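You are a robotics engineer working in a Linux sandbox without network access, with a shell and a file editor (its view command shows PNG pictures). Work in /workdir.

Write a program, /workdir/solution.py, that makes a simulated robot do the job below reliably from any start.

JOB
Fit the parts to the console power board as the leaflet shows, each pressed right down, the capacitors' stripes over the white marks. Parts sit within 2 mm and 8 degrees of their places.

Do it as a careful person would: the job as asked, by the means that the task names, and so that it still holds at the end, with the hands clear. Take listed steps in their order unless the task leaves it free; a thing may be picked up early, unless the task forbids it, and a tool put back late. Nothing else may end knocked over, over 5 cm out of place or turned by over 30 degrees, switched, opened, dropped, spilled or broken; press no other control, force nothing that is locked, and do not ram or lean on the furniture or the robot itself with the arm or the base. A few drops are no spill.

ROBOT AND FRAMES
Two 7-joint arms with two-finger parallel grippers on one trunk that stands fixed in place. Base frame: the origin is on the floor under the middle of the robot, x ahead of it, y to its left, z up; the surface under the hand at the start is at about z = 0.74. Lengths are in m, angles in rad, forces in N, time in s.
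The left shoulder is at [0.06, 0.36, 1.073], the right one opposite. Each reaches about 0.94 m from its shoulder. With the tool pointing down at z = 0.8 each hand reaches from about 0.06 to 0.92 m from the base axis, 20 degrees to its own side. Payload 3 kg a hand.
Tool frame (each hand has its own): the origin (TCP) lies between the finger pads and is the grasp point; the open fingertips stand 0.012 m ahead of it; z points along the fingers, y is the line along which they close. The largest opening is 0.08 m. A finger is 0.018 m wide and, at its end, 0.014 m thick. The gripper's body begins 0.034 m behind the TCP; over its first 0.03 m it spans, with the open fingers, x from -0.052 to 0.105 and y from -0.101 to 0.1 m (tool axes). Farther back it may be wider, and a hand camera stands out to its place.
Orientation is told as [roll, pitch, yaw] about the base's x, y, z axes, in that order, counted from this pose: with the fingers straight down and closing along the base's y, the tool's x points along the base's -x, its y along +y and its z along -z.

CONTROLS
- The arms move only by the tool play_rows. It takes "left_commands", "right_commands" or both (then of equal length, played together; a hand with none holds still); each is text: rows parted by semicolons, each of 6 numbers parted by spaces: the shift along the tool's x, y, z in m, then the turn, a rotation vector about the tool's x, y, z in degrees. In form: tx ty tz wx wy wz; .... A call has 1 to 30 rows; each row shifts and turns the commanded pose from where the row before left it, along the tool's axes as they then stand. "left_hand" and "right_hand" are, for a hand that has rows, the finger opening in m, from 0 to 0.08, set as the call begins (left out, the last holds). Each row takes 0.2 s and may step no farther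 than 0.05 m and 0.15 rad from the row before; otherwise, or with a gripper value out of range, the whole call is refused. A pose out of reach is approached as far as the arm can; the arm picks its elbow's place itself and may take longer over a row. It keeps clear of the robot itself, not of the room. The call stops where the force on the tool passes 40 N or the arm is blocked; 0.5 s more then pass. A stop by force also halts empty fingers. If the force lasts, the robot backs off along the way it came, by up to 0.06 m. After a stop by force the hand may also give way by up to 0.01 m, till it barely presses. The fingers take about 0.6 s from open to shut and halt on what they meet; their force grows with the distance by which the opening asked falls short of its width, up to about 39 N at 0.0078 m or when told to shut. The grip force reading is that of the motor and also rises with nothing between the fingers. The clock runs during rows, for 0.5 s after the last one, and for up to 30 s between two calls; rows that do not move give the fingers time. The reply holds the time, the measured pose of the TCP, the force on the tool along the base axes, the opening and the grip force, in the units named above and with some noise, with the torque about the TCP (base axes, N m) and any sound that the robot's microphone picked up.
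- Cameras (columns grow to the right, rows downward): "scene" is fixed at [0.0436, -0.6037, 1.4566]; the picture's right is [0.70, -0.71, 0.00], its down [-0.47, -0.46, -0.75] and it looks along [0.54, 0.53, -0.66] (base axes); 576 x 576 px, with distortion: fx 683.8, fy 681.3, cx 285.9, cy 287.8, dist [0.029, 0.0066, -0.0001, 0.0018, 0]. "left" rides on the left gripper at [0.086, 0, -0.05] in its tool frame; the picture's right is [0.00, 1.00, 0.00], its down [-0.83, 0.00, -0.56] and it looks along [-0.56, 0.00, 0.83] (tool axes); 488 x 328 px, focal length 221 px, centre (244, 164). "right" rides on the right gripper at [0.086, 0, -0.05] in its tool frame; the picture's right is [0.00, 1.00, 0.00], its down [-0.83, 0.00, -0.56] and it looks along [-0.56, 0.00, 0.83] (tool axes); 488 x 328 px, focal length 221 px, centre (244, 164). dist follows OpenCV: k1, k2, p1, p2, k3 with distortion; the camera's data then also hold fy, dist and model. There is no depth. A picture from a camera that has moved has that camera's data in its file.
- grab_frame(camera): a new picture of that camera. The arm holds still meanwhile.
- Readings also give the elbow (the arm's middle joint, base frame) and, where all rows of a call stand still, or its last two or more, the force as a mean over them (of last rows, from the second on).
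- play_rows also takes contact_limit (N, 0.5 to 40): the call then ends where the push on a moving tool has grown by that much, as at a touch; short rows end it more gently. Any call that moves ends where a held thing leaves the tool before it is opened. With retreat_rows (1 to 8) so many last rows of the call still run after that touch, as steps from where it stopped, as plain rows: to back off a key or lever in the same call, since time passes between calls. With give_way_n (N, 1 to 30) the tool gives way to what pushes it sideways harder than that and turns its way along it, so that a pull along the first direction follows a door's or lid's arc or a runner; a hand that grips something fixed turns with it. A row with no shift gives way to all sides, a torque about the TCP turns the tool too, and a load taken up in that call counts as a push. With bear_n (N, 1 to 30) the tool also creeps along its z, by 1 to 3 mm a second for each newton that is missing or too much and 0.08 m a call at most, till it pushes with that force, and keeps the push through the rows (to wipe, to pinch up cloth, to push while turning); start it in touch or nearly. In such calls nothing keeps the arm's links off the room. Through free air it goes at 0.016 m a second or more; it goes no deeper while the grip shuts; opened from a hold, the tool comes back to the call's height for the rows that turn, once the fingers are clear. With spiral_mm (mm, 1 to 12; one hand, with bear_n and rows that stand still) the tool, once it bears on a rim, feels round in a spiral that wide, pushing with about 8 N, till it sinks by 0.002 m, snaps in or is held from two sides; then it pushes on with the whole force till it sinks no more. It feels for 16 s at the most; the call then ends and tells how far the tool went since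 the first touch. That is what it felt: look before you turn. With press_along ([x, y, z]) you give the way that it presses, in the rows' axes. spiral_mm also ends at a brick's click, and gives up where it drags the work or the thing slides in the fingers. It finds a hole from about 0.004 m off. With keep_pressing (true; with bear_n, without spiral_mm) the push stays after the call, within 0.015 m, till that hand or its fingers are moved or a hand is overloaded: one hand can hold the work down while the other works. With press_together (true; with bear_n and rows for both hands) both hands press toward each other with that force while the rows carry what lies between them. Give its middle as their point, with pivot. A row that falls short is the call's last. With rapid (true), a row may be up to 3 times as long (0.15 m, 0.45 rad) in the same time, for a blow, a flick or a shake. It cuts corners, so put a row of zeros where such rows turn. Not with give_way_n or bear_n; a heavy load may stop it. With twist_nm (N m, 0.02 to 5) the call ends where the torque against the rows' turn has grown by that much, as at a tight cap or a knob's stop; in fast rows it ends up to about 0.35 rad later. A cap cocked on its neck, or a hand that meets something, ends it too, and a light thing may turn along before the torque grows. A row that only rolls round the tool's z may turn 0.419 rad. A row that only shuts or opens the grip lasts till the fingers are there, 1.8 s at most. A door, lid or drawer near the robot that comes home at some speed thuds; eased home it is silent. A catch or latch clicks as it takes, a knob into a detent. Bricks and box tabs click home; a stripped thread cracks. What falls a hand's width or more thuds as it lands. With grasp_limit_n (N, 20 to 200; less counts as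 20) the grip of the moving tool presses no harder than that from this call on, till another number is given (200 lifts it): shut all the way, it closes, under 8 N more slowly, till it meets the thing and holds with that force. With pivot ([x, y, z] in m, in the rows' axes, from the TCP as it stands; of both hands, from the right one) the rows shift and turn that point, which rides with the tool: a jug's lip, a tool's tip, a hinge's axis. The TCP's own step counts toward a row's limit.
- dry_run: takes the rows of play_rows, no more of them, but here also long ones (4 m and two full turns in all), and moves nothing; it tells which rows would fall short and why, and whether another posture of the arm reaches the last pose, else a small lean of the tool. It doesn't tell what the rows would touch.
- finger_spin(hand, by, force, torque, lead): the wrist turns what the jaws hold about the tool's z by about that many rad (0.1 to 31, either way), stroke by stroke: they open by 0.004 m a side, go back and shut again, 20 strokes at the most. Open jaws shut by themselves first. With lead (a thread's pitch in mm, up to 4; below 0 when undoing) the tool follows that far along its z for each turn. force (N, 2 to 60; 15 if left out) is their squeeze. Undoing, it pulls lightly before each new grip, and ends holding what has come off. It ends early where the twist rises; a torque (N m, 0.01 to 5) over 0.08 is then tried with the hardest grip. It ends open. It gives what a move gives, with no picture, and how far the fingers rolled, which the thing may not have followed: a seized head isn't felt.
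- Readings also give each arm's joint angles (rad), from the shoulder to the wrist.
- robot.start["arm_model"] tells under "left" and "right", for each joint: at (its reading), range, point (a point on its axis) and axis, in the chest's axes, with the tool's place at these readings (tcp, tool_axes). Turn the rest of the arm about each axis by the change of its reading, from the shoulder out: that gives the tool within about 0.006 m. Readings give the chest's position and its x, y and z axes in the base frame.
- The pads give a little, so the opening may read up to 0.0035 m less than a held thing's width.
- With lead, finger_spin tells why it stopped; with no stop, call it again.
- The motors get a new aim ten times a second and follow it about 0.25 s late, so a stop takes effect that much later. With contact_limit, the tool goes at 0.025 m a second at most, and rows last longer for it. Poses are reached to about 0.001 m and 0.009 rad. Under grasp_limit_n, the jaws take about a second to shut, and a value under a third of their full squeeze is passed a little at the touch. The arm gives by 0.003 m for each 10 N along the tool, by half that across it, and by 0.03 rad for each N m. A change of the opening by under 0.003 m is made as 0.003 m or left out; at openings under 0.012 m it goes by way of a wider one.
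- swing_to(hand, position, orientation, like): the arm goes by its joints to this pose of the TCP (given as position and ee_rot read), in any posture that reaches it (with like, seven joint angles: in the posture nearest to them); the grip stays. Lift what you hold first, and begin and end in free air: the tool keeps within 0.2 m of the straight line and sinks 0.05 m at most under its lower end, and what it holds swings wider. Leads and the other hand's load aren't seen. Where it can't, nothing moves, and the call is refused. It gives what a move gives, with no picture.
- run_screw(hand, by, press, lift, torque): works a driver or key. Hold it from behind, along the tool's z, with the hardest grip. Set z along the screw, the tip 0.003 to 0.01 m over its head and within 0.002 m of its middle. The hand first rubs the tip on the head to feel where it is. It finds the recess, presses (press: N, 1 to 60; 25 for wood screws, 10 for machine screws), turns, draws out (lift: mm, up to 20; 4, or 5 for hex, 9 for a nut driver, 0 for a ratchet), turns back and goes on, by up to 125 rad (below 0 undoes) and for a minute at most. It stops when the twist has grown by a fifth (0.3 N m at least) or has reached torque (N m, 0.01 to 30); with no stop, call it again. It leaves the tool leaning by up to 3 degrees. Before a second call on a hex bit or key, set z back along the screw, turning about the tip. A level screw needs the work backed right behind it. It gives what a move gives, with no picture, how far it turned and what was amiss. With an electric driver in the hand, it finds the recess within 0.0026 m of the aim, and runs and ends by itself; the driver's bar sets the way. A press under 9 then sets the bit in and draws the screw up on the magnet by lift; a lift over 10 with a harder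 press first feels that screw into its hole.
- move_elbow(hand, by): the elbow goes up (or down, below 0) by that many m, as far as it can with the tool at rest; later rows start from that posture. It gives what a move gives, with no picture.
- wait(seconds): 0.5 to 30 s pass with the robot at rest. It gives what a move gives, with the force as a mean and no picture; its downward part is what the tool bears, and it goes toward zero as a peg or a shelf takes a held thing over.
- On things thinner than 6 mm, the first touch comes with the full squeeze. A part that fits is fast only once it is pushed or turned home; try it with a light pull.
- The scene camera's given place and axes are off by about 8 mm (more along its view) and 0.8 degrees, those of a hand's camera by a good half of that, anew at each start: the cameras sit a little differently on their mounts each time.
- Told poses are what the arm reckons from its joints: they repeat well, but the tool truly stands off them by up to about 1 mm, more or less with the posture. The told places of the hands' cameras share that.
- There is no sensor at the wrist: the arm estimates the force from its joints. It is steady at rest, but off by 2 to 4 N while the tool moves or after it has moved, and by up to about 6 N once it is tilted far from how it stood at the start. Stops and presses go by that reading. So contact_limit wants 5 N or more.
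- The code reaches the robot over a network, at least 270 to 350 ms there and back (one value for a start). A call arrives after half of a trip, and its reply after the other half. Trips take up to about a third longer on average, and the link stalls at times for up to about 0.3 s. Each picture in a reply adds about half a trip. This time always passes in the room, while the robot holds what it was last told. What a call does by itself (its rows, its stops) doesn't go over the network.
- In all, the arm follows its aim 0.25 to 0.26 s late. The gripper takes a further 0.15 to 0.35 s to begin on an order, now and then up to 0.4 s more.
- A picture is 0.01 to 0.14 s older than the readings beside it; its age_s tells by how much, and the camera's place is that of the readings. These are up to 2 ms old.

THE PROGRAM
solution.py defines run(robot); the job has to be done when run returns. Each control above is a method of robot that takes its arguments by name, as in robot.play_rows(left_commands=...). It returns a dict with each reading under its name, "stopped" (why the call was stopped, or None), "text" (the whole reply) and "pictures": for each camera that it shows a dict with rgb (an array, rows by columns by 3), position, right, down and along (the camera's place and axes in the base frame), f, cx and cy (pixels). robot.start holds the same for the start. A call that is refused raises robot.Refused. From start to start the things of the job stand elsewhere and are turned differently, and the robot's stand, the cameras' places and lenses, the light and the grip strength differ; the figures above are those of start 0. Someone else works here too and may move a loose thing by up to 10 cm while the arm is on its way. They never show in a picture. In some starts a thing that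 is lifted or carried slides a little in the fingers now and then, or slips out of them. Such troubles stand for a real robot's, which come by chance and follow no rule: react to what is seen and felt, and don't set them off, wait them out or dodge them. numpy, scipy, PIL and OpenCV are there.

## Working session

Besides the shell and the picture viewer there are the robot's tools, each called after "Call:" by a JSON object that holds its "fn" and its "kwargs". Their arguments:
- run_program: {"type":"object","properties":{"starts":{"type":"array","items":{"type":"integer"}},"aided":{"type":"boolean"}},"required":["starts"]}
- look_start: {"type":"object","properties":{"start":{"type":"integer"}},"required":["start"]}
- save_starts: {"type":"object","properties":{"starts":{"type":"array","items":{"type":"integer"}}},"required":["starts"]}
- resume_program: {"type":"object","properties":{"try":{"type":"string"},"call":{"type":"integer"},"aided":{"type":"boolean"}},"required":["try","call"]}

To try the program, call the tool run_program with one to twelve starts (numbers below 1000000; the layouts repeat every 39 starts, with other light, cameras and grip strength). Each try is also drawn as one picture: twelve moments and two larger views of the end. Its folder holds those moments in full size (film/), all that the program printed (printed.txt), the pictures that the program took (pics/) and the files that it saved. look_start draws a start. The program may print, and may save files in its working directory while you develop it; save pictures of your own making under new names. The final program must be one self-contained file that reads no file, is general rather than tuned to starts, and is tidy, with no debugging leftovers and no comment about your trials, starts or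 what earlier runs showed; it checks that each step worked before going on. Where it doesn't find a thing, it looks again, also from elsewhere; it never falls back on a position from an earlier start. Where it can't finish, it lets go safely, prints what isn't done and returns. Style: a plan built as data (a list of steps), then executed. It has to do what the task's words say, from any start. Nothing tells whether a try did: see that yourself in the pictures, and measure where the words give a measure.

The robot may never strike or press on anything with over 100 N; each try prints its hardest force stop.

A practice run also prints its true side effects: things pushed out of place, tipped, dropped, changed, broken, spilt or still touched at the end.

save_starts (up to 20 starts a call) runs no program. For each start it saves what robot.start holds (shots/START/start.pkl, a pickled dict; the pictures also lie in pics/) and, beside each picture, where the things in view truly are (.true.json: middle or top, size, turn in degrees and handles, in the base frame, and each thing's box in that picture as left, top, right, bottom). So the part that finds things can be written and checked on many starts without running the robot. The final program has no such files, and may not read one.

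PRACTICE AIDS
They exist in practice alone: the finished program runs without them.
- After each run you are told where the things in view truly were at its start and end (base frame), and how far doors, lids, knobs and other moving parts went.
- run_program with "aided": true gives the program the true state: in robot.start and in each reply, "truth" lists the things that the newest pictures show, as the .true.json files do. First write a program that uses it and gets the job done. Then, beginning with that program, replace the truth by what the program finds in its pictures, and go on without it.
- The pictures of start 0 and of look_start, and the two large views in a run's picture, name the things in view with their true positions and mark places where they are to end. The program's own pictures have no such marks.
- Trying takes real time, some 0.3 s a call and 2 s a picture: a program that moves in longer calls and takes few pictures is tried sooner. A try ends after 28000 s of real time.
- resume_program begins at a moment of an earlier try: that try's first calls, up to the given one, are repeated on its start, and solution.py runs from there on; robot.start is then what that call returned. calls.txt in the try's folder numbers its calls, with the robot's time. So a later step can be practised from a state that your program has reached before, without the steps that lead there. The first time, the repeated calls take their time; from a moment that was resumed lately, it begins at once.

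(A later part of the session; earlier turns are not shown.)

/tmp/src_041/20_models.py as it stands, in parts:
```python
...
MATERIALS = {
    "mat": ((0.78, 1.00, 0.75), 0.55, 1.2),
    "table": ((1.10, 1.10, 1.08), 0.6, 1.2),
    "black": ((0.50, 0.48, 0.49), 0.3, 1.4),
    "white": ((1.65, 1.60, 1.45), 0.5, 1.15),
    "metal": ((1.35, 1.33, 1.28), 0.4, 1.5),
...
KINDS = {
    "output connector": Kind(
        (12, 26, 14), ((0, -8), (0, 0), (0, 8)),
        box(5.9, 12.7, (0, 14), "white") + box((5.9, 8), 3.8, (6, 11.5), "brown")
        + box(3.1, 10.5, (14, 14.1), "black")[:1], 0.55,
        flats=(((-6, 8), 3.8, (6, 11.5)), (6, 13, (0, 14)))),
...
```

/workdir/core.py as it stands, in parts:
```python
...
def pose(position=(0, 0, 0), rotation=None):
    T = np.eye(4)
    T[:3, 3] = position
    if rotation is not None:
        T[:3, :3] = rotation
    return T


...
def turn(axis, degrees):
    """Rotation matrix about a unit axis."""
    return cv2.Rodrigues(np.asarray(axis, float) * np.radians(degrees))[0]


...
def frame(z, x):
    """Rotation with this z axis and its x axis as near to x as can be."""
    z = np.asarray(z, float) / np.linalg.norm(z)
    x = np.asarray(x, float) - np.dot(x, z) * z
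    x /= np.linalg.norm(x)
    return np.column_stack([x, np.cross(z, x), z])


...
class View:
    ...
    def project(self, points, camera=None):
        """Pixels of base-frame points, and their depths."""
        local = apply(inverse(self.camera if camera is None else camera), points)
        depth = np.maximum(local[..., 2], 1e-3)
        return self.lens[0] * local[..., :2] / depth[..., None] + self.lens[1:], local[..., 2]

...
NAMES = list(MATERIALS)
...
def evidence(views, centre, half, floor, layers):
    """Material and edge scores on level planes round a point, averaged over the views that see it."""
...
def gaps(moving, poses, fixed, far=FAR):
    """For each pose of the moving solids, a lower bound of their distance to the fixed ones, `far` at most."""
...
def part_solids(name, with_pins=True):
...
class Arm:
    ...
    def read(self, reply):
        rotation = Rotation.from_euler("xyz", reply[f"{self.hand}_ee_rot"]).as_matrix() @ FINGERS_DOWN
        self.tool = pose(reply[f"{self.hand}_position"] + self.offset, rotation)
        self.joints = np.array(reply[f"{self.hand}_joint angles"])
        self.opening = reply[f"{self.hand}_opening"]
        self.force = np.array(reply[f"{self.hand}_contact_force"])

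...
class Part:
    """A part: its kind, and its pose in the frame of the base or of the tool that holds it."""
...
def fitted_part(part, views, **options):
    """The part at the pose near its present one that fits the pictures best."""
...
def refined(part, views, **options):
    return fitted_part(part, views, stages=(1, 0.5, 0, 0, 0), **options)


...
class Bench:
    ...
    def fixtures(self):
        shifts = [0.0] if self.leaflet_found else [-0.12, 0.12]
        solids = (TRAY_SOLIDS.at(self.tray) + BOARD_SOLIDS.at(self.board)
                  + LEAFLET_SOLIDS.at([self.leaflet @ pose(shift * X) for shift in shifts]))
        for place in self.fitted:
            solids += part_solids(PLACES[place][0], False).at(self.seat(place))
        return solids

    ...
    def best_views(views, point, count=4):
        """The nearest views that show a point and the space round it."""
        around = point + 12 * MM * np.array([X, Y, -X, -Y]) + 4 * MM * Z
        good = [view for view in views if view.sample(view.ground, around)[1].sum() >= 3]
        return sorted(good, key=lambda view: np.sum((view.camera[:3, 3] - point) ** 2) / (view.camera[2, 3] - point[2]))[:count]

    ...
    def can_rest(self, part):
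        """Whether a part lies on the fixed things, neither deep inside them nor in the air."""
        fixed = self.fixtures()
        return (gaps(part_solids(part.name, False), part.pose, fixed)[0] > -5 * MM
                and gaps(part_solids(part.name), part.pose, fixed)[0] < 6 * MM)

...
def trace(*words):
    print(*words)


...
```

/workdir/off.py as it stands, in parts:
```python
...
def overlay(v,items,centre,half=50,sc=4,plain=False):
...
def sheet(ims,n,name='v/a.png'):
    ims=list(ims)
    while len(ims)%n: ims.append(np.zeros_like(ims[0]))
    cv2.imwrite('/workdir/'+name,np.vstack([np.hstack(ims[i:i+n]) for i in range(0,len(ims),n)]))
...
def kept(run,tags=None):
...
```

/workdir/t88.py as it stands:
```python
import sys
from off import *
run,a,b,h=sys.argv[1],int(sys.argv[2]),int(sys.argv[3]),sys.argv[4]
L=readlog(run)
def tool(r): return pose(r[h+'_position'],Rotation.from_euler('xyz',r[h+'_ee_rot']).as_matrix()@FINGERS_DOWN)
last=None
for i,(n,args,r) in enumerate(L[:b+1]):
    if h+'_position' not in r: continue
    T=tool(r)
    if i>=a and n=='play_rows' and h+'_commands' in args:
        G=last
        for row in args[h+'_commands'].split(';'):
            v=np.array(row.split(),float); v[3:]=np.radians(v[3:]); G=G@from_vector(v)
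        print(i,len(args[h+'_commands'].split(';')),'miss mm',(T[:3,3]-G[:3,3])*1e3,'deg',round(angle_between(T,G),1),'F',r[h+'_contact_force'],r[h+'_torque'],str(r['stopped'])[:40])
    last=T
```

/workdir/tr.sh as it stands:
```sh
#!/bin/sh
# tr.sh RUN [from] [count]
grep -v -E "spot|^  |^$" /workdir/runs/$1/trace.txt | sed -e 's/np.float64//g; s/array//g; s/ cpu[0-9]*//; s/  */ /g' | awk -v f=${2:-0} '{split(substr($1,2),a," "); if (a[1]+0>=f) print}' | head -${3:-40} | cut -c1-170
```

```bash
cd /workdir; export OMP_NUM_THREADS=1 OPENBLAS_NUM_THREADS=1; cat > t91.py <<'E'
from off import *
run=sys.argv[1]; P=np.array([float(a) for a in sys.argv[2:5]])
tag,call,V,th=kept(run,['survey'])[0]
B=th['bench']; near=B.best_views(V,P); name='small capacitor'; kind=KINDS[name]
res=[]
for yaw in range(0,360,30):
    R=turn(Z,yaw)@frame(X,Z)
    p=Part(name,pose(P-R@kind.middle,R))
    f=refined(fitted_part(p,near,stages=(1.5,1.5,1,0.5,0)),near)
    res.append(f)
    print(yaw,f.middle*1e3,f.pose[:3,2],round(f.gain),round(f.share,2),round(f.ripple,2),f.credible,B.can_rest(f),gaps(part_solids(name,False),f.pose,B.fixtures())[0]*1e3)
f=max(res,key=lambda p:p.gain)
ims=[]
for v in near:
    ims+= [overlay(v,[(kind.shape,f.pose)],P,25,8), overlay(v,[],P,25,8,True)]
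    u=np.round(v.project(P)[0]).astype(int)
    print(v.colours[u[1]-6:u[1]+7:3,u[0]-4:u[0]+5:4].round(2).tolist())
sheet(ims,2)
print(MATERIALS)
vol=evidence(near,P[:2],10,0.740,6)
print(NAMES); print(vol[3,8:13,8:13,:len(NAMES)+1].mean((0,1)))
E
python3 t91.py 046_start223 0.596 0.257 0.748; grep -n "small capacitor" -B2 -A8 src/20_models.py | head -80
```

```text
0 [594.43 259.53 746.83] [ 0.6   0.69 -0.42] -22 -0.07 0.36 False False -5.739846721622411
30 [595.87 257.71 747.22] [ 0.51  0.75 -0.42] 21 0.07 0.38 False False -5.440535608288312
60 [595.06 256.36 747.2 ] [ 0.51  0.79 -0.34] 36 0.11 0.39 True True -4.6653124126930265
90 [595.08 255.83 746.76] [ 0.47  0.83 -0.28] 49 0.14 0.38 True True -4.554736767701382
120 [598.62 254.84 746.59] [ 0.27  0.92 -0.3 ] -55 -0.14 0.39 False True -4.89782448766813
150 [590.61 258.33 747.63] [-0.84 -0.48  0.26] 19 0.05 0.34 False True -3.4147950100061784
180 [590.42 256.77 747.27] [-0.81 -0.56  0.17] 28 0.07 0.33 False True -2.8339909991048975
210 [593.52 252.99 746.99] [-0.52 -0.85  0.1 ] 144 0.34 0.4 True True -2.3626882760777006
240 [593.81 253.15 746.78] [-0.51 -0.85  0.1 ] 142 0.34 0.41 True True -2.4929294827069333
270 [594.3  253.09 746.69] [-0.5  -0.86  0.11] 136 0.33 0.4 True True -2.7460354556094955
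300 [598.21 252.54 747.83] [-0.22 -0.94  0.26] 0 0.0 0.37 False True -3.262325097185867
330 [589.36 261.6  747.78] [ 0.89 -0.44  0.06] -100 -0.25 0.34 False True -1.1148922187361638
[[[0.800000011920929, 0.7900000214576721, 0.7099999785423279], [0.5299999713897705, 0.6399999856948853, 0.49000000953674316], [0.7099999785423279, 0.7300000190734863, 0.6499999761581421]], [[0.3799999952316284, 0.6000000238418579, 0.3799999952316284], [0.3700000047683716, 0.7300000190734863, 0.41999998688697815], [0.6800000071525574, 0.7599999904632568, 0.6299999952316284]], [[0.6499999761581421, 0.8299999833106995, 0.4699999988079071], [0.6299999952316284, 0.8899999856948853, 0.4699999988079071], [0.6100000143051147, 0.7699999809265137, 0.5699999928474426]], [[0.9399999976158142, 0.9700000286102295, 0.6800000071525574], [0.6100000143051147, 0.8600000143051147, 0.44999998807907104], [0.4699999988079071, 0.6899999976158142, 0.46000000834465027]], [[1.0499999523162842, 1.0800000429153442, 0.9300000071525574], [0.44999998807907104, 0.75, 0.4399999976158142], [0.6100000143051147, 0.800000011920929, 0.5799999833106995]]]
[[[0.6499999761581421, 0.6200000047683716, 0.550000011920929], [0.6000000238418579, 0.6000000238418579, 0.5400000214576721], [0.8399999737739563, 0.8399999737739563, 0.7599999904632568]], [[0.75, 0.7300000190734863, 0.6600000262260437], [0.5600000023841858, 0.6200000047683716, 0.5299999713897705], [0.7599999904632568, 0.7900000214576721, 0.6899999976158142]], [[0.4699999988079071, 0.5799999833106995, 0.4099999964237213], [0.4399999976158142, 0.6700000166893005, 0.4300000071525574], [0.6200000047683716, 0.7099999785423279, 0.5699999928474426]], [[0.9700000286102295, 1.0, 0.8100000023841858], [0.7200000286102295, 0.8600000143051147, 0.5299999713897705], [0.5400000214576721, 0.6800000071525574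, 0.5]], [[1.1399999856948853, 1.1299999952316284, 1.0099999904632568], [0.699999988079071, 0.8299999833106995, 0.6100000143051147], [0.9399999976158142, 1.0099999904632568, 0.8600000143051147]]]
{'mat': ((0.78, 1.0, 0.75), 0.55, 1.2), 'table': ((1.1, 1.1, 1.08), 0.6, 1.2), 'black': ((0.5, 0.48, 0.49), 0.3, 1.4), 'white': ((1.65, 1.6, 1.45), 0.5, 1.15), 'metal': ((1.35, 1.33, 1.28), 0.4, 1.5), 'pin': ((1.4, 1.35, 1.18), 0.55, 1.5), 'mirror': ((1.1, 1.2, 1.05), 0.5, 1.6), 'yellow': ((1.5, 1.22, 0.25), 0.5, 1.25), 'gold': ((1.25, 1.1, 0.5), 0.5, 1.25), 'red': ((1.35, 0.38, 0.35), 0.5, 1.25), 'copper': ((1.05, 0.45, 0.15), 0.45, 1.3), 'brown': ((1.15, 0.8, 0.5), 0.5, 1.2), 'blue': ((0.35, 0.7, 1.25), 0.45, 1.25), 'green': ((0.36, 0.8, 0.42), 0.45, 1.25), 'stripe': ((1.3, 1.3, 1.2), 0.5, 1.25), 'white print': ((0.9, 0.88, 0.85), 0.5, 1.3), 'gold print': ((0.75, 0.92, 0.45), 0.5, 1.25), 'grey': ((1.0, 0.99, 0.94), 0.1, 2.2), 'finger': ((1.3, 1.3, 1.3), 0.35, 1.5)}
['mat', 'table', 'black', 'white', 'metal', 'pin', 'mirror', 'yellow', 'gold', 'red', 'copper', 'brown', 'blue', 'green', 'stripe', 'white print', 'gold print', 'grey', 'finger']
[ 0.   -0.41 -0.45 -0.42 -0.41 -0.41 -0.28 -0.61 -0.51 -0.68 -0.67 -0.6  -0.62 -0.41 -0.39 -0.42 -0.05 -0.4  -0.42  0.3 ]
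146-        + box(6, 15, (3, 28), "yellow") + box((-13.5, -9), 6.5, (23.9, 24.1), "white"), 0.48,
147-        flats=((16, 7, (3, 24)), (6, 15, (0, 28)))),
148:    "small capacitor": Kind(
149-        (16, 16, 25), ((0, -3.75), (0, 3.75)),
150-        can(8, 25, "green", "gold", "gold print", 28), 0.2, round=True, tumbles=True),
151-    "transistor heat sink": Kind(
152-        (36, 14, 32), ((-12.5, 0), (12.5, 0), (0, -4.5)),
153-        box(18, (-2, 1), (0, 32), "metal") + box(6, (-7, -2), (3, 19), "black")
154-        + [face for x in np.linspace(-17.3, 17.3, 7) for face in box((x - 0.7, x + 0.7), (1, 9), (0, 32), "metal")], 0.4,
155-        ribbed=True, flats=((18, (-2, 9), (0, 32)), (18, (-7, 9), (0, 32)))),
156-    "large capacitor": Kind(
--
168-    "L1": ("copper choke", (-44, 38)),
169-    "T1": ("transformer", (26, -4)),
170:    "C4": ("small capacitor", (68, 36)),
171:    "C5": ("small capacitor", (68, 2)),
172:    "C6": ("small capacitor", (68, -32)),
173-    "Q1": ("transistor heat sink", (12, 42)),
174-    "C2": ("large capacitor", (-54, -34)),
175-    "C3": ("large capacitor", (-16, -34)),
176-}
177-
178-
179-# The tray, from the middle of its mat: its foam pads (middle, size) and the ticket on it.
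180-TRAY_HALF = np.array([0.33, 0.15])
```

View /workdir/v/a.png

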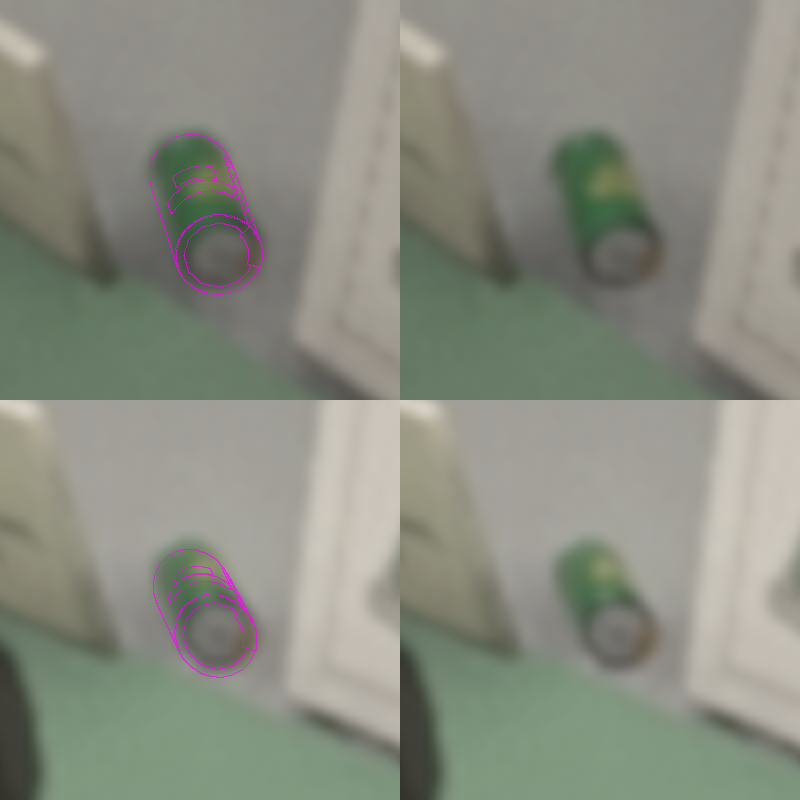

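```bash
cd /workdir; export OMP_NUM_THREADS=1 OPENBLAS_NUM_THREADS=1; cat > t92.py <<'E'
import glob,re
for f in sorted(glob.glob('runs/0[234]*/trace.txt')):
    L=open(f).read().split('\n')
    for i,l in enumerate(L):
        m=re.search(r'\[(\d+) \d+s\]\s+review small capacitor \[\s*([-\d.]+)\s+([-\d.]+)\s+([-\d.]+)\s*\] \[(.*?)\] (-?\d+) ([-\d.]+) (\w+)',l)
        if m and float(m[4])>768 and m[8]=='False':
            nxt=[re.sub(r'\s+',' ',x.split('] ',1)[1])[:32] for x in L[i+1:i+16] if re.search('grip|TROUBLE|push (left|right)|hover',x)][:2]
            print(f.split('/')[1],m[1],m[2],m[3],m[4],m[6],m[7],nxt)
E
python3 t92.py | cut -c1-170; ./tr.sh 046_start229 405 75 | cut -c1-220 | grep -v -E "settle|mark "
```

```text
[413 831s] spin 354 214 42 had 0 now 140
[413 831s] ends 354 177 had 0 now 177
[413 831s] review small capacitor [424.45 9.86 755.5 ] [-0.78 0.63 -0.03] 136 0.32 False 140
[413 831s] fetch C5 0.8 left (([-4.68, 3.75, 0. ]), ([ 0.78, -0.63, -0. ]), (0.55), (0.03))
[416 838s] hover [ 0.21 -0.35 -0.02] 0.5 142 0.36
[419 843s] close in [-0.35 -0.46 0.17]
[422 848s] grip 14.4 of 16.0
[423 849s] draw out [-1.4 -1.2 -1.8] -0.2 4.3
[424 852s] meet [-185. 40. 100.]
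[426 855s] reply: stopped in row 5 (left hand): the held thing left the tool; the commanded pose is now the measured one []
[426 855s] TROUBLE the part slipped out of the left hand 
[426 855s] search round small capacitor [450.35 48.84 747.86]
[446 905s] spin 322 134 59 had 0 now 187
[446 905s] ends 322 119 had 0 now 202
[446 905s] review small capacitor [451.87 18.78 755.6 ] [-0.38 0.93 -0.02] 107 0.26 False 187
[446 905s] fetch C5 0.9 right (([-2.75, 6.77, -0.37]), ([ 0.37, -0.91, 0.21]), (0.64), (0.03))
[449 913s] hover [ 0.13 0.35 -0.06] 0.3 115 0.32
[453 919s] close in [-0.21 0.45 0.62]
[455 923s] grip 14.4 of 16.0
[456 924s] draw out [ 0.6 1.7 -1.6] 0.2 4.7
[457 927s] meet [185. 40. 120.]
[465 940s] spin 189 141 168 had 187 now 128
[465 940s] ends 189 23 had 202 now 246
[465 940s] measure [-6.03 -0.1 1.08] [ 0.99 0.14 -0.06] 94 0.3
[465 940s] hand over [ 0. 0. 23.5] [-0.26 0.97 0. ] 1.0
[471 950s] close in [-0.4 -0.09 0.98]
[474 954s] grip 14.8 of 16.0
[482 974s] slide 2.6 [-2.3 0.07 0.3 ] [ 0.13 -0.46 -2.51] 0.4
[482 974s] board moved [-1.12 1.26 0.05] 4
[488 982s] above [ 0.12 -0.43 7.72]
[489 988s] reply: stopped in row 3 (left hand): it sank and bears again, or is held from two sides; the commanded pose is now th ['the left tool went since the first touc
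[489 988s] pressed [ 0.02 -1.43 -1.38] [ 0.9 -0.6 -0.2]
[492 992s] board moved [ 0.26 -0.25 0.12] 3
[492 992s] FITTED C5
[499 1012s] spin 284 175 177 had 0 now 109
[499 1012s] ends 284 131 had 0 now 153
[499 1012s] review small capacitor [583.58 228.42 755.68] [ 0.99 -0.13 0.02] 128 0.31 False 109
[499 1012s] fetch C4 6.3 left (([12.46, 1.04, 0.5 ]), ([-1. , -0.08, -0. ]), (0.0), (0.03))
[499 1012s] or 5.8 (True, ((2.3337825766936924e-15), ([-0., -0., 0.])), (0.032), (0.046))
[499 1012s] push would cost 3.7 clearing inf None
[499 1012s] push left [ -0.19 -20. 0. ] ((-90.53258303961987), ([ 0., -0., 0.])) 0.0 False
[503 1033s] close in [-0.1 0.67 -0.09]
[505 1036s] shoved [-0.31 -0.1 -0.31] [0.2 0.7 0.7]
[514 1059s] spin 299 172 169 had 0 now 127
[514 1059s] ends 299 149 had 0 now 149
[514 1059s] review small capacitor [584.16 214.16 755.31] [ 0.99 -0.15 0.02] 138 0.33 False 127
[514 1059s] fetch C4 2.5 left (([ 5.94, -0.88, 21. ]), ([-0.99, 0.15, -0. ]), (1.0), (0.03))
[517 1070s] hover [ 0.34 -0.24 -0.06] 0.3 39 0.1
[517 1070s] TROUBLE the part has moved 
[524 1089s] spin 247 117 179 had 0 now 130
[524 1089s] ends 247 105 had 0 now 143
[524 1089s] review small capacitor [584.28 214.25 756.06] [ 0.98 -0.18 0.02] 113 0.28 False 130
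[524 1089s] fetch C4 2.5 left (([ 5.9 , -1.08, 21.5 ]), ([-0.98, 0.18, -0. ]), (0.99), (0.03))
```

```bash
cd /workdir; export OMP_NUM_THREADS=1 OPENBLAS_NUM_THREADS=1; grep -E "review small" runs/046_start223/trace.txt | tail -8; grep -hE "review small" runs/0[234]*/trace.txt | head -2;  ./tr.sh 046_start229 524 140 | cut -c1-220 | grep -v -E "settle|mark |spin|ends" | head -70
```

```text
[373 698s cpu94]   review small capacitor [322.73 208.11 755.97] [ 0.99 -0.1  -0.02] 128 0.3 False 114
[420 796s cpu102]   review small capacitor [ 515.15 -179.79  755.97] [ 1.   -0.09 -0.01] 142 0.34 False 100
[529 1008s cpu143]   review small capacitor [488.81 -29.63 775.96] [ 0.24  0.94 -0.23] 108 0.28 False 56
[582 1136s cpu181]   review small capacitor [501.17 -35.75 776.01] [-0.39  0.92  0.08] 50 0.12 False 54
[651 1318s cpu225]   review small capacitor [478.94 -23.64 782.36] [ 0.12  0.99 -0.1 ] 23 0.07 False 75
[668 1355s cpu235]   review small capacitor [483.46 -30.01 776.78] [-0.05  1.   -0.06] 109 0.31 False 43
[802 1695s cpu310]   review small capacitor [482.98 -28.97 776.4 ] [ 0.31  0.94 -0.15] 92 0.28 False 39
[394 752s cpu122]   review small capacitor [540.15 219.6  755.26] [ 0.99 -0.17  0.  ] 116 0.32 False 115
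[468 930s cpu136]   review small capacitor [324.97  64.04 755.5 ] [ 0.99 -0.13  0.03] 84 0.2 False 136
[524 1089s] review small capacitor [584.28 214.25 756.06] [ 0.98 -0.18 0.02] 113 0.28 False 130
[524 1089s] fetch C4 2.5 left (([ 5.9 , -1.08, 21.5 ]), ([-0.98, 0.18, -0. ]), (0.99), (0.03))
[527 1097s] hover [-0.11 -0.27 -0.06] 0.1 78 0.2
[529 1101s] close in [0.27 0.06 0.19]
[530 1104s] grip 14.6 of 16.0
[531 1105s] draw out [-1.9 -3.1 0.3] 0.9 4.0
[532 1108s] set down 0.0 [-290. 20. 8.] ((0.0), ([ 0., -0., 0.]))
[543 1141s] review small capacitor [544.65 298.87 755.19] [ 0.98 -0.18 -0.01] 70 0.17 False 82
[543 1141s] fetch C4 0.8 left (([ 7.37, -1.37, 0. ]), ([-0.98, 0.18, -0. ]), (0.55), (0.03))
[546 1154s] hover [-0.06 -0.18 -0.03] 0.1 43 0.11
[548 1158s] close in [-0.53 0.43 0.13]
[550 1161s] grip 14.6 of 16.0
[551 1163s] draw out [-0.4 0.3 -1.7] -0.3 4.2
[552 1165s] meet [-185. 40. 120.]
[560 1180s] measure [0.55 0.86 0.23] [-1.07 -0.48 0.03] 116 0.33
[560 1180s] hand over [ 0. 0. 22.] [-0.71 0.71 0. ] 1.0
[565 1189s] close in [-0.39 0.41 -0.03]
[566 1191s] grip 14.8 of 16.0
[574 1209s] slide 0.6 [-2.45 0.21 1.45] [ 0.07 -0.69 -1.21] 0.41
[574 1209s] board moved [ 0.81 -0.5 0.04] 3
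[578 1215s] above [ 0.09 -0.06 8.25]
[579 1220s] reply: stopped in row 3 (right hand): it sank and bears again, or is held from two sides; the commanded pose is now t ['the right tool went since the first to
[579 1220s] pressed [-0.01 0.24 -0.05] [ 1.2 1.5 -0.3]
[582 1224s] board moved [-0.24 0.15 -0.05] 2
[582 1224s] FITTED C4
[591 1243s] review small capacitor [439.51 188.39 755.6 ] [0.99 0.16 0.01] 43 0.1 False 91
[591 1243s] fetch C6 6.3 left (([10.49, -0.48, 0. ]), ([-1. , 0.05, -0. ]), (0.07), (0.026000000000000002))
[591 1243s] or 6.3 (False, ((56.64063953016169), ([-0.11, -0.18, 0. ])), (0.016), (0.026000000000000002))
[591 1243s] push would cost 1.8 clearing inf None
[591 1243s] push left [-10.98 -16.72 0. ] ((-33.29237924312347), ([ 0., -0., 0.])) 0.08 False
[597 1268s] close in [-0.17 -0.48 0.16]
[598 1271s] shoved [-0.65 0.17 0.44] [ 1.6 -0.8 0.5]
[606 1283s] review small capacitor [428.39 171.38 755.6 ] [ 0.98 0.21 -0.01] 150 0.36 False 74
[606 1283s] fetch C6 0.9 left (([5.87, 1.26, 0. ]), ([-0.98, -0.21, -0. ]), (0.55), (0.03))
[609 1289s] hover [ 0.03 0.29 -0.02] 0.7 137 0.34
[613 1296s] close in [-0.03 -0.51 -0.45]
[615 1300s] grip 14.6 of 16.0
[616 1301s] draw out [ 1. -2.1 -0.7] 0.3 4.3
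[617 1303s] meet [-185. 40. 100.]
[627 1332s] measure [-0.7 -1.68 0.29] [-0.57 -0. -0.85] 102 0.31
[627 1332s] hand over [ 0. 0. 23.5] [-0.97 -0.26 0. ] 1.0
[633 1342s] close in [-0.62 0.2 0.15]
[636 1346s] grip 14.8 of 16.0
[641 1357s] dry: (row 8: joint 5, 6, 7 at its end (1 is at the shoulder); short by 0.006 m and 0.052 rad; another posture of the arm reaches the last pose)
[642 1357s] dry: (row 8: joint 5, 6, 7 at its end (1 is at the shoulder); short by 0.006 m and 0.07 rad; another posture of the arm reaches the last pose)
[643 1357s] dry: (row 12: joint 5, 7 at its end (1 is at the shoulder); short by 0.01 m and 0.105 rad; another posture of the arm reaches the last pose)
[644 1357s] dry: (row 6: joint 5, 7 at its end (1 is at the shoulder); short by 0.005 m and 0.052 rad; another posture of the arm reaches the last pose)
[645 1357s] dry: (row 8: joint 5, 6 at its end (1 is at the shoulder); short by 0.011 m and 0.122 rad; another posture of the arm reaches the last pose)
[646 1357s] dry: (row 9: joint 5, 6 at its end (1 is at the shoulder); short by 0.012 m and 0.122 rad; another posture of the arm reaches the last pose)
[647 1357s] dry: (row 8: joint 5, 6 at its end (1 is at the shoulder); short by 0.009 m and 0.105 rad; another posture of the arm reaches the last pose)
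[648 1357s] dry: (row 4: joint 5, 6 at its end (1 is at the shoulder); short by 0.006 m and 0.052 rad; another posture of the arm reaches the last pose)
[649 1357s] dry: (row 9: joint 5, 7 at its end (1 is at the shoulder); short by 0.006 m and 0.035 rad; another posture of the arm reaches the last pose)
[650 1357s] dry: (row 9: joint 5, 7 at its end (1 is at the shoulder); short by 0.008 m and 0.035 rad; another posture of the arm reaches the last pose)
[651 1357s] dry: (row 13: joint 5, 7 at its end (1 is at the shoulder); short by 0.027 m and 0.122 rad; another posture of the arm reaches the last pose)
[652 1357s] dry: (row 13: joint 5, 7 at its end (1 is at the shoulder); short by 0.026 m and 0.122 rad; another posture of the arm reaches the last pose)
[653 1357s] dry: (row 12: joint 5, 6, 7 at its end (1 is at the shoulder); short by 0.027 m and 0.122 rad; another posture of the arm reaches the last pose)
[654 1357s] dry: (row 12: joint 5, 6, 7 at its end (1 is at the shoulder); short by 0.025 m and 0.105 rad; another posture of the arm reaches the last pose)
[655 1357s] dry: (row 8: joint 5, 7 at its end (1 is at the shoulder); short by 0.008 m and 0.052 rad; another posture of the arm reaches the last pose)
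[656 1357s] dry: (row 8: joint 5, 7 at its end (1 is at the shoulder); short by 0.008 m and 0.052 rad; another posture of the arm reaches the last pose)
[657 1372s] backed off [499.45 56.76 969.89] [ 0.23 0.43 0.69 1.84 2.54 -0.38 1.45]
[659 1372s] dry: (row 10: joint 5, 6, 7 at its end (1 is at the shoulder); short by 0.008 m and 0.122 rad; another posture of the arm reaches the last pose)
[660 1372s] dry: (row 9: joint 5, 6, 7 at its end (1 is at the shoulder); short by 0.002 m and 0.052 rad; another posture of the arm reaches the last pose)
[661 1372s] dry: (row 9: joint 5, 6, 7 at its end (1 is at the shoulder); short by 0.004 m and 0.07 rad; another posture of the arm reaches the last pose)
[662 1372s] dry: (row 11: joint 5, 6, 7 at its end (1 is at the shoulder); short by 0.003 m and 0.052 rad; another posture of the arm reaches the last pose)
[663 1372s] dry: (row 11: joint 5, 6, 7 at its end (1 is at the shoulder); short by 0.004 m and 0.07 rad; another posture of the arm reaches the last pose)
[664 1372s] dry: (row 8: joint 5, 6 at its end (1 is at the shoulder); short by 0.005 m and 0.122 rad; another posture of the arm reaches the last pose)
[665 1372s] dry: (row 9: joint 5, 6, 7 at its end (1 is at the shoulder); short by 0.004 m and 0.122 rad; another posture of the arm reaches the last pose)
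[666 1372s] dry: (row 10: joint 5, 6 at its end (1 is at the shoulder); short by 0.003 m and 0.07 rad; another posture of the arm reaches the last pose)
[666 1372s] TROUBLE no clear way for the right hand 
[666 1372s] inspect [185. 40. 120.] 5
```

```bash
cd /workdir; export OMP_NUM_THREADS=1 OPENBLAS_NUM_THREADS=1; sed -i 's/ \\d+s\\\]/ [^]]*\\]/' t92.py; python3 t92.py | cut -c1-150;  ./tr.sh 046_start229 666 140 | cut -c1-160 | grep -v -E "settle|mark |spin|ends|dry:" | head -16; python3 c.py 046_start229 627 641 | cut -c1-260; python3 t88.py 046_start229 615 660 left | cut -c1-200; cat src/65_arms.py
```

```text
046_start223 529 488.81 -29.63 775.96 108 0.28 ['push right [-0.46 35. 0. ] (np.f', 'TROUBLE the part is not where it']
046_start223 582 501.17 -35.75 776.01 50 0.12 ['push right [19.88 -2.17 0. ] (np', 'TROUBLE the part is not where it']
046_start223 651 478.94 -23.64 782.36 23 0.07 ['push right [ 6.4 -18.95 0. ] (np']
046_start223 668 483.46 -30.01 776.78 109 0.31 ['push right [ 6.5 49.58 0. ] (np.', 'TROUBLE the part is not where it']
046_start223 802 482.98 -28.97 776.4 92 0.28 ['push right [ 7.62 49.42 0. ] (np', 'TROUBLE the part is not where it']
046_start229 935 587.5 -28.49 774.13 88 0.24 ['push right [ 7.58 34.17 0. ] (np', 'TROUBLE the part is not where it']
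046_start229 976 582.58 -27.22 774.83 51 0.14 ['push right [11.36 48.69 0. ] (np', 'TROUBLE the part is not where it']
[666 1372s] TROUBLE no clear way for the right hand 
[666 1372s] inspect [185. 40. 120.] 5
[683 1391s] backed off [ 499.75 -83.74 1050.89] [ 0.13 0. 0.6 2.15 2.54 -0.39 1.45]
[692 1391s] TROUBLE no clear way for the right hand 
[692 1391s] inspect [185. 40. 120.] 5
[709 1409s] backed off [ 498.45 -223.14 1051.69] [ 0.03 -0.16 0.48 2.33 2.54 -0.39 1.46]
[718 1409s] TROUBLE no clear way for the right hand 
[718 1409s] inspect [185. 40. 120.] 5
[735 1426s] backed off [ 498.35 -363.14 1051.69] [-0.1 -0.21 0.32 2.39 2.52 -0.41 1.49]
[744 1426s] TROUBLE no clear way for the right hand 
[744 1426s] set down 2.0 [ 0. -100. 8.] ((-90.0), ([ 0.87, 0. , -0. ]))
[746 1439s] reply: stopped in row 14 (right hand): the held thing left the tool; the commanded pose is now the measured one ['heard: thud']
[746 1439s] TROUBLE the part slipped out of the right hand 
[746 1439s] search round small capacitor [ 452.15 -137.14 747.86]
[755 1451s] backed off [ 452.15 -277.04 1003.29] [ 2.29 0.59 -1.67 2.56 2.47 -0.3 0.35]
[765 1469s] combed []
627 grab_frame {'camera': 'right'}
629 play_rows {'right_commands': '2rows', 'right_hand': 0.024} | p [549.9 170.5 883. ] f [2.3, 1.8, -1.3] op 24.1 st=None
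630 play_rows {'right_commands': '4rows'} | p [556.3 183.4 867.3] f [1.1, 1.3, 0.7] op 24.1 st=None
631 play_rows {'right_commands': '1rows'} | p [557.7 181.5 867.3] f [-0.4, 1.6, -1.5] op 24.1 st=None
632 play_rows {'right_commands': '1rows'} | p [556.8 181.7 866.4] f [2.4, 2.1, -0.4] op 24.1 st=None
633 play_rows {'right_commands': '5rows', 'contact_limit': 7.0} | p [563.5 196.5 849.2] f [1.1, 0.7, -0.7] op 24.1 st=None
634 play_rows {'right_commands': '1rows'} | p [563.9 196.3 850.1] f [1.2, 1.4, -1.3] op 24.1 st=None
635 play_rows {'right_commands': '1rows'} | p [564.1 196.2 848.9] f [1.2, 2.1, -0.5] op 24.1 st=None
636 play_rows {'right_commands': '5rows', 'right_hand': 0.0} | p [564.3 196.2 849. ] f [1.1, 2.0, 0.0] op 14.8 st=None
637 play_rows {'left_commands': '5rows', 'left_hand': 0.022600000000000002} | p [573.5 213.7 835.1] f [2.8, -2.1, -1.9] op 22.6 st=None
638 play_rows {'left_commands': '6rows'} | p [586.9 242.8 867.2] f [0.0, -2.1, -1.8] op 22.6 st=None
640 play_rows {'left_commands': '23rows', 'left_hand': 0.08} | p [ 501.6  449.9 1010.1] f [1.1, -1.1, -0.2] op 79.6 st=None
615 5 miss mm [ 0.1 -0.1  0.2] deg 0.0 F [0.2, 0.8, 0.5] [0.02, 0.07, 0.1] None
616 3 miss mm [ 0.1  -0.13 -0.05] deg 0.0 F [0.6, -0.8, -0.6] [0.16, 0.09, -0.01] None
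617 7 miss mm [ 0.23  0.29 -0.  ] deg 0.0 F [1.3, 0.4, -0.6] [0.11, 0.14, 0.03] None
619 27 miss mm [ 0.08 -0.54  0.82] deg 0.1 F [2.3, -1.0, -1.8] [0.09, 0.42, -0.17] None
637 5 miss mm [0.1 0.  0. ] deg 0.0 F [2.8, -2.1, -1.9] [0.25, 0.45, -0.15] None
638 6 miss mm [-0.26  0.38  0.27] deg 0.1 F [0.0, -2.1, -1.8] [0.22, 0.23, 0.01] None
640 23 miss mm [-0.21 -0.27 -0.06] deg 0.4 F [1.1, -1.1, -0.2] [0.14, 0.15, -0.02] None

# --------------------------------------------------------------------------------------- arms

OPEN = 0.08
TOUCH = 7.0                 # N, the least push that the arms tell from their own noise
GIVE = 0.15 * MM            # by which an arm yields to each newton across its tool, and twice that along it
CAMERA_PLACE = np.array([0.086, 0.0, -0.05])
CAMERA_AXIS = np.array([-0.5625, 0.0, 0.8268])


class Trouble(Exception):
    """A step did not go as planned."""


class NoWay(Trouble):
    """There is no clear path that the arm can follow."""


FAULTS = (Trouble, ValueError, IndexError, cv2.error)       # the others come of pictures that make no sense


class Chain:
    """The joints of one arm, to tell beforehand what it can reach."""

    def __init__(self, model, chest):
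        self.zero = np.array(model["at"])
        self.low, self.high = np.transpose(model["range"])
        self.low[3] = 0.5
        self.points = apply(chest, model["point"])
        self.axes = np.array(model["axis"]) @ chest[:3, :3].T
        self.axes /= np.linalg.norm(self.axes, axis=1, keepdims=True)
        self.home = chest @ pose(model["tcp"], frame(model["tool_axes"][2], model["tool_axes"][0]))

    def forward(self, joints):
        """The tool's pose and its Jacobian."""
        R, shift = np.eye(3), np.zeros(3)
        axes, points = np.empty((2, 7, 3))
        for i, angle in enumerate(joints - self.zero):
            axes[i], points[i] = R @ self.axes[i], R @ self.points[i] + shift
            R = R @ cv2.Rodrigues(self.axes[i] * angle)[0]
            shift = points[i] - R @ self.points[i]
        T = pose(shift, R) @ self.home
        return T, np.vstack([np.cross(axes, T[:3, 3] - points).T, axes.T])

    def follow(self, joints, path):
        """The joint angles at the end of a path of poses, or None if the arm cannot follow it."""
        for goal in path:
            for _ in range(8):
                T, J = self.forward(joints)
                error = np.r_[goal[:3, 3] - T[:3, 3], cv2.Rodrigues(goal[:3, :3] @ T[:3, :3].T)[0].ravel()]
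                if np.linalg.norm(error) < 4e-3:
                    break
                ease = np.clip(np.minimum(joints - self.low, self.high - joints) / 0.4, 0.15, 1)
                pull = -0.15 * joints * (np.arange(7) == 2)
                step = pull + ease * (J.T @ np.linalg.solve((J * ease) @ J.T + 2e-4 * np.eye(6), error - J @ pull))
                joints = np.clip(joints + step / max(1, np.abs(step).max() / 0.5), self.low + 0.06, self.high - 0.06)
            else:
                return None
        return joints

    def carried(self, joints, point):
        """The tool's orientation after shoulder and elbow alone have taken it to a point, the wrist off its stops."""
        for _ in range(8):
            joints = np.clip(joints, self.low + 0.15, self.high - 0.15)
            T, J = self.forward(joints)
            joints[:4] += J[:3, :4].T @ np.linalg.solve(J[:3, :4] @ J[:3, :4].T + 0.01 * np.eye(3), point - T[:3, 3])
        return T[:3, :3]

    def strain(self, joints):
        """From 0 in an easy posture to about 1 at the end of a joint's range."""
        room = np.minimum(joints - self.low, self.high - joints) / np.r_[np.full(6, 0.5), 0.25]
        return np.sum(np.clip(1 - room, 0, 1) ** 2) + max(0.0, abs(joints[2]) - 0.8)


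def yaw_and_lean(T):
    """A tool's orientation as a turn about the vertical (degrees) and a lean (rotation vector)."""
    axis = np.cross(-Z, T[:3, 2])
    lean = axis * np.arctan2(np.linalg.norm(axis), -T[2, 2]) / max(np.linalg.norm(axis), 1e-9)
    level = cv2.Rodrigues(-lean)[0] @ T[:3, :3] @ FINGERS_DOWN
    return np.degrees(np.arctan2(level[1, 0], level[0, 0])), lean


def nearest_turn(angle, near):
    return near + (angle - near + 180) % 360 - 180


def yaw_change(start, goal):
    return nearest_turn(yaw_and_lean(goal)[0] - yaw_and_lean(start)[0], 0)


def straight(start, goal, stride=0.035, twist=7.0):
    """Poses along the straight way to a goal, the start left out."""
    count = int(max(1, np.ceil(distance(start, goal) / stride), np.ceil(angle_between(start, goal) / twist)))
    return [between(start, goal, (i + 1) / count) for i in range(count)]


def sweep(start, goal, yaw, stride=0.035, twist=7.0):
    """Poses along the straight way to a goal on which the tool turns by that many degrees about the vertical."""
    (first, lean), (_, last_lean) = yaw_and_lean(start), yaw_and_lean(goal)
    turning = np.hypot(yaw, np.degrees(np.linalg.norm(last_lean - lean)))
    count = int(max(1, np.ceil(distance(start, goal) / stride), np.ceil(turning / twist)))
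    return [pose(start[:3, 3] + share * (goal[:3, 3] - start[:3, 3]),
                 cv2.Rodrigues(lean + share * (last_lean - lean))[0] @ pointing(first + share * yaw))
            for share in np.arange(1, count + 1) / count]


class Arm:
    """One arm: its newest readings, its aim, its camera's calibration and what it holds."""

    def __init__(self, hand, start):
        self.hand = hand
        self.side = SIDE[hand]
        self.chain = Chain(start["arm_model"][hand], pose(start["chest position"], np.transpose(start["chest axes"])))
        self.park = pose((0.50, 0.45 * self.side, 1.01), pointing())
        self.offset = np.zeros(3)   # of the tool from where the readings put it
        self.card = None
        self.load = None            # the part that it holds, posed in the tool frame
        self.span = OPEN            # the opening at which the fingers met that part
        self.misses = 0             # moves that went wrong since it took that part
        self.mishaps = []           # poses at which a move went wrong
        self.read(start)
        self.aim = self.tool
        picture = start["pictures"][hand]
        self.eye = inverse(self.tool) @ pose(picture["position"], frame(picture["along"], picture["right"]))
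        self.rest = self.chain.follow(self.joints, straight(self.tool, self.park))

    def read(self, reply):
        rotation = Rotation.from_euler("xyz", reply[f"{self.hand}_ee_rot"]).as_matrix() @ FINGERS_DOWN
        self.tool = pose(reply[f"{self.hand}_position"] + self.offset, rotation)
        self.joints = np.array(reply[f"{self.hand}_joint angles"])
        self.opening = reply[f"{self.hand}_opening"]
        self.force = np.array(reply[f"{self.hand}_contact_force"])

    def solids(self):
        """The hand with its load, in the tool frame."""
        hand = HAND_BODY + finger_solids(self.opening)
        return hand + part_solids(self.load.name).at(self.load.pose) if self.load else hand

    def bearing(self, T):
        x, y, _ = T[:3, 3] - self.chain.points[0]
        return np.degrees(np.arctan2(y, x))

    def ways_round(self, joints, start, goal):
        """The turns about the vertical by which the tool can get to a goal, easiest first: (strain, degrees, joints)."""
        short, ways = yaw_change(start, goal), []
        for yaw in (short, short - np.copysign(360, short)):
            wrist = joints[6] + self.side * np.radians(yaw - self.bearing(goal) + self.bearing(start))
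            if self.chain.low[6] - 0.8 < wrist < self.chain.high[6] + 0.8:
                end = self.chain.follow(joints, sweep(start, goal, yaw, 0.12, 25))
                ways += [] if end is None else [(self.chain.strain(end), yaw, end)]
        return sorted(ways, key=lambda way: way[0] + 0.0005 * abs(way[1]))

    def strain_at(self, goal):
        """How awkward a pose is for this arm; infinite if it is out of reach or too far on the other's side."""
        across = -self.side * apply(goal, -0.1 * Z)[1]
        if across > 0.22:
            return np.inf
        joints = self.rest.copy()
        joints[0] -= self.side * np.radians(self.bearing(goal) - self.bearing(self.park))
        ways = self.ways_round(joints, self.chain.forward(joints)[0], goal)
        return ways[0][0] + 2 * max(0.0, across) if ways else np.inf

    def bad_luck(self, goal):
        """How often something went wrong at about this pose."""
        return sum(distance(T, goal) < 0.075 and angle_between(T, goal) < 11 for T in self.mishaps)

    def rows(self, path):
        """A path from the present aim in the robot's notation."""
        steps = (to_vector(inverse(last) @ goal) for last, goal in zip([self.aim, *path], path))
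        text = "; ".join(" ".join(f"{value:.6f}" for value in (*step[:3], *np.degrees(step[3:]))) for step in steps)
        return {f"{self.hand}_commands": text}


class Rig:
    """The robot: moves along lists of poses, works the fingers and takes pictures."""

    def __init__(self, robot):
        self.robot = robot
        self.arms = {hand: Arm(hand, robot.start) for hand in HANDS}
        self.missing = None         # the name of a part that went missing, and where it was last known to be
        self.snapped = False        # a part was heard to snap home

    def other(self, arm):
        return self.arms[OTHER[arm.hand]]

    def take(self, reply):
        self.snapped |= "snap" in reply["text"]
        for arm in self.arms.values():
            arm.read(reply)
            if distance(arm.tool, arm.aim) > 6 * MM or angle_between(arm.tool, arm.aim) > 2.5:
                arm.aim = arm.tool
        for arm in self.arms.values():
            if arm.load and arm.opening < 0.5 * arm.span:
                self.missing = arm.load.name, arm.tool[:3, 3]
                arm.load, arm.aim = None, arm.tool
                raise Trouble(f"the part slipped out of the {arm.hand} hand")
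        return reply

    def play(self, arm, path, opening=None, **options):
        """Send the tool through the poses, one row each, and return the last reply."""
        if opening is not None:
            options[f"{arm.hand}_hand"] = float(np.clip(opening, 0, OPEN))
        for first in range(0, len(path), 30):
            rows, arm.aim = arm.rows(path[first:first + 30]), path[first:first + 30][-1]
            try:
                reply = self.take(self.robot.play_rows(**rows, **options))
            except self.robot.Refused as refusal:
                arm.aim = arm.tool
                raise Trouble(f"the robot refused a move: {refusal}") from refusal
            if reply["stopped"] or "bear_n" in options or arm.aim is arm.tool:
                arm.aim = arm.tool
                break
        return reply

    def can_follow(self, arm, path):
        text = self.robot.dry_run(**arm.rows(path[::-int(np.ceil(len(path) / 30))][::-1]))["text"]
        if text != "every row is in reach": trace("  dry:", text[text.find("("):][:150])  # DBG
        return "would" not in text

    def unwind(self, arm):
        """Swing an arm that stands in free air into its easy posture at its parking place."""
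        if np.abs(arm.joints - arm.rest).max() > 0.35:
            with suppress(self.robot.Refused):
                self.take(self.robot.swing_to(hand=arm.hand, position=list(arm.park[:3, 3]), orientation=[0, 0, 0],
                                              like=list(arm.rest)))
                arm.aim = arm.tool

    def lift_elbow(self, arm, by):
        with suppress(self.robot.Refused):
            self.take(self.robot.move_elbow(hand=arm.hand, by=by))

    def move(self, arm, path, opening=None, **options):
        """Follow a path through free air and make sure that the tool got to its end."""
        reply = self.play(arm, [*path, path[-1]], opening, **options)
        if reply["stopped"]:
            raise Trouble(f"the {arm.hand} arm was stopped: {reply['stopped']}")
        if distance(arm.tool, path[-1]) > 6 * MM or angle_between(arm.tool, path[-1]) > 2.5:
            raise Trouble(f"the {arm.hand} arm fell short of its goal")

    def slide(self, arm, goal, stride=0.01, **options):
        self.move(arm, straight(arm.aim, goal, stride), **options)

    def settle(self, arm, goal):
        """Take out what friction in the joints has left between the tool and a pose close by."""
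        for _ in range(2):
            if distance(arm.tool, goal) > 0.6 * MM or angle_between(arm.tool, goal) > 0.5:
                before = to_vector(inverse(goal) @ arm.tool)  # DBG
                arm.aim = arm.tool
                self.play(arm, [goal])
                trace("    settle", before * [1e3, 1e3, 1e3, 57, 57, 57], to_vector(inverse(goal) @ arm.tool) * [1e3, 1e3, 1e3, 57, 57, 57])  # DBG

    def ease_off(self, arm):
        """Take back a push that the tool has kept up, until it barely presses."""
        for _ in range(3):
            if arm.force[2] > TOUCH:
                self.play(arm, [shifted(arm.tool, 2 * GIVE * arm.force[2] * Z)] * 2)
                trace("    eased", arm.tool[:3, 3] * 1e3, arm.force)  # DBG
                arm.aim = arm.tool

    def grip(self, arm, opening):
        """Set the fingers and wait until they are there."""
        self.play(arm, [arm.aim] * 5, opening)

    def look(self, arm, even_out=True):
        picture = self.robot.grab_frame(camera=arm.hand)["pictures"][arm.hand]
        view = View(arm.hand, picture["rgb"], np.array([picture["f"], picture["cx"], picture["cy"]]),
                    arm.tool @ arm.eye, arm.tool, arm.opening)
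        view.hidden = finger_nearness(view, view.tool, view.opening)
        if arm.card is not None:
            view.colours = balanced(view.rgb, arm.card, even_out)
        return view


def viewpoint(target, away, rotation):
    """The tool pose, so turned, at which its camera looks straight at a point from that far away."""
    return pose(target - rotation @ (CAMERA_PLACE + away * CAMERA_AXIS), rotation)
```

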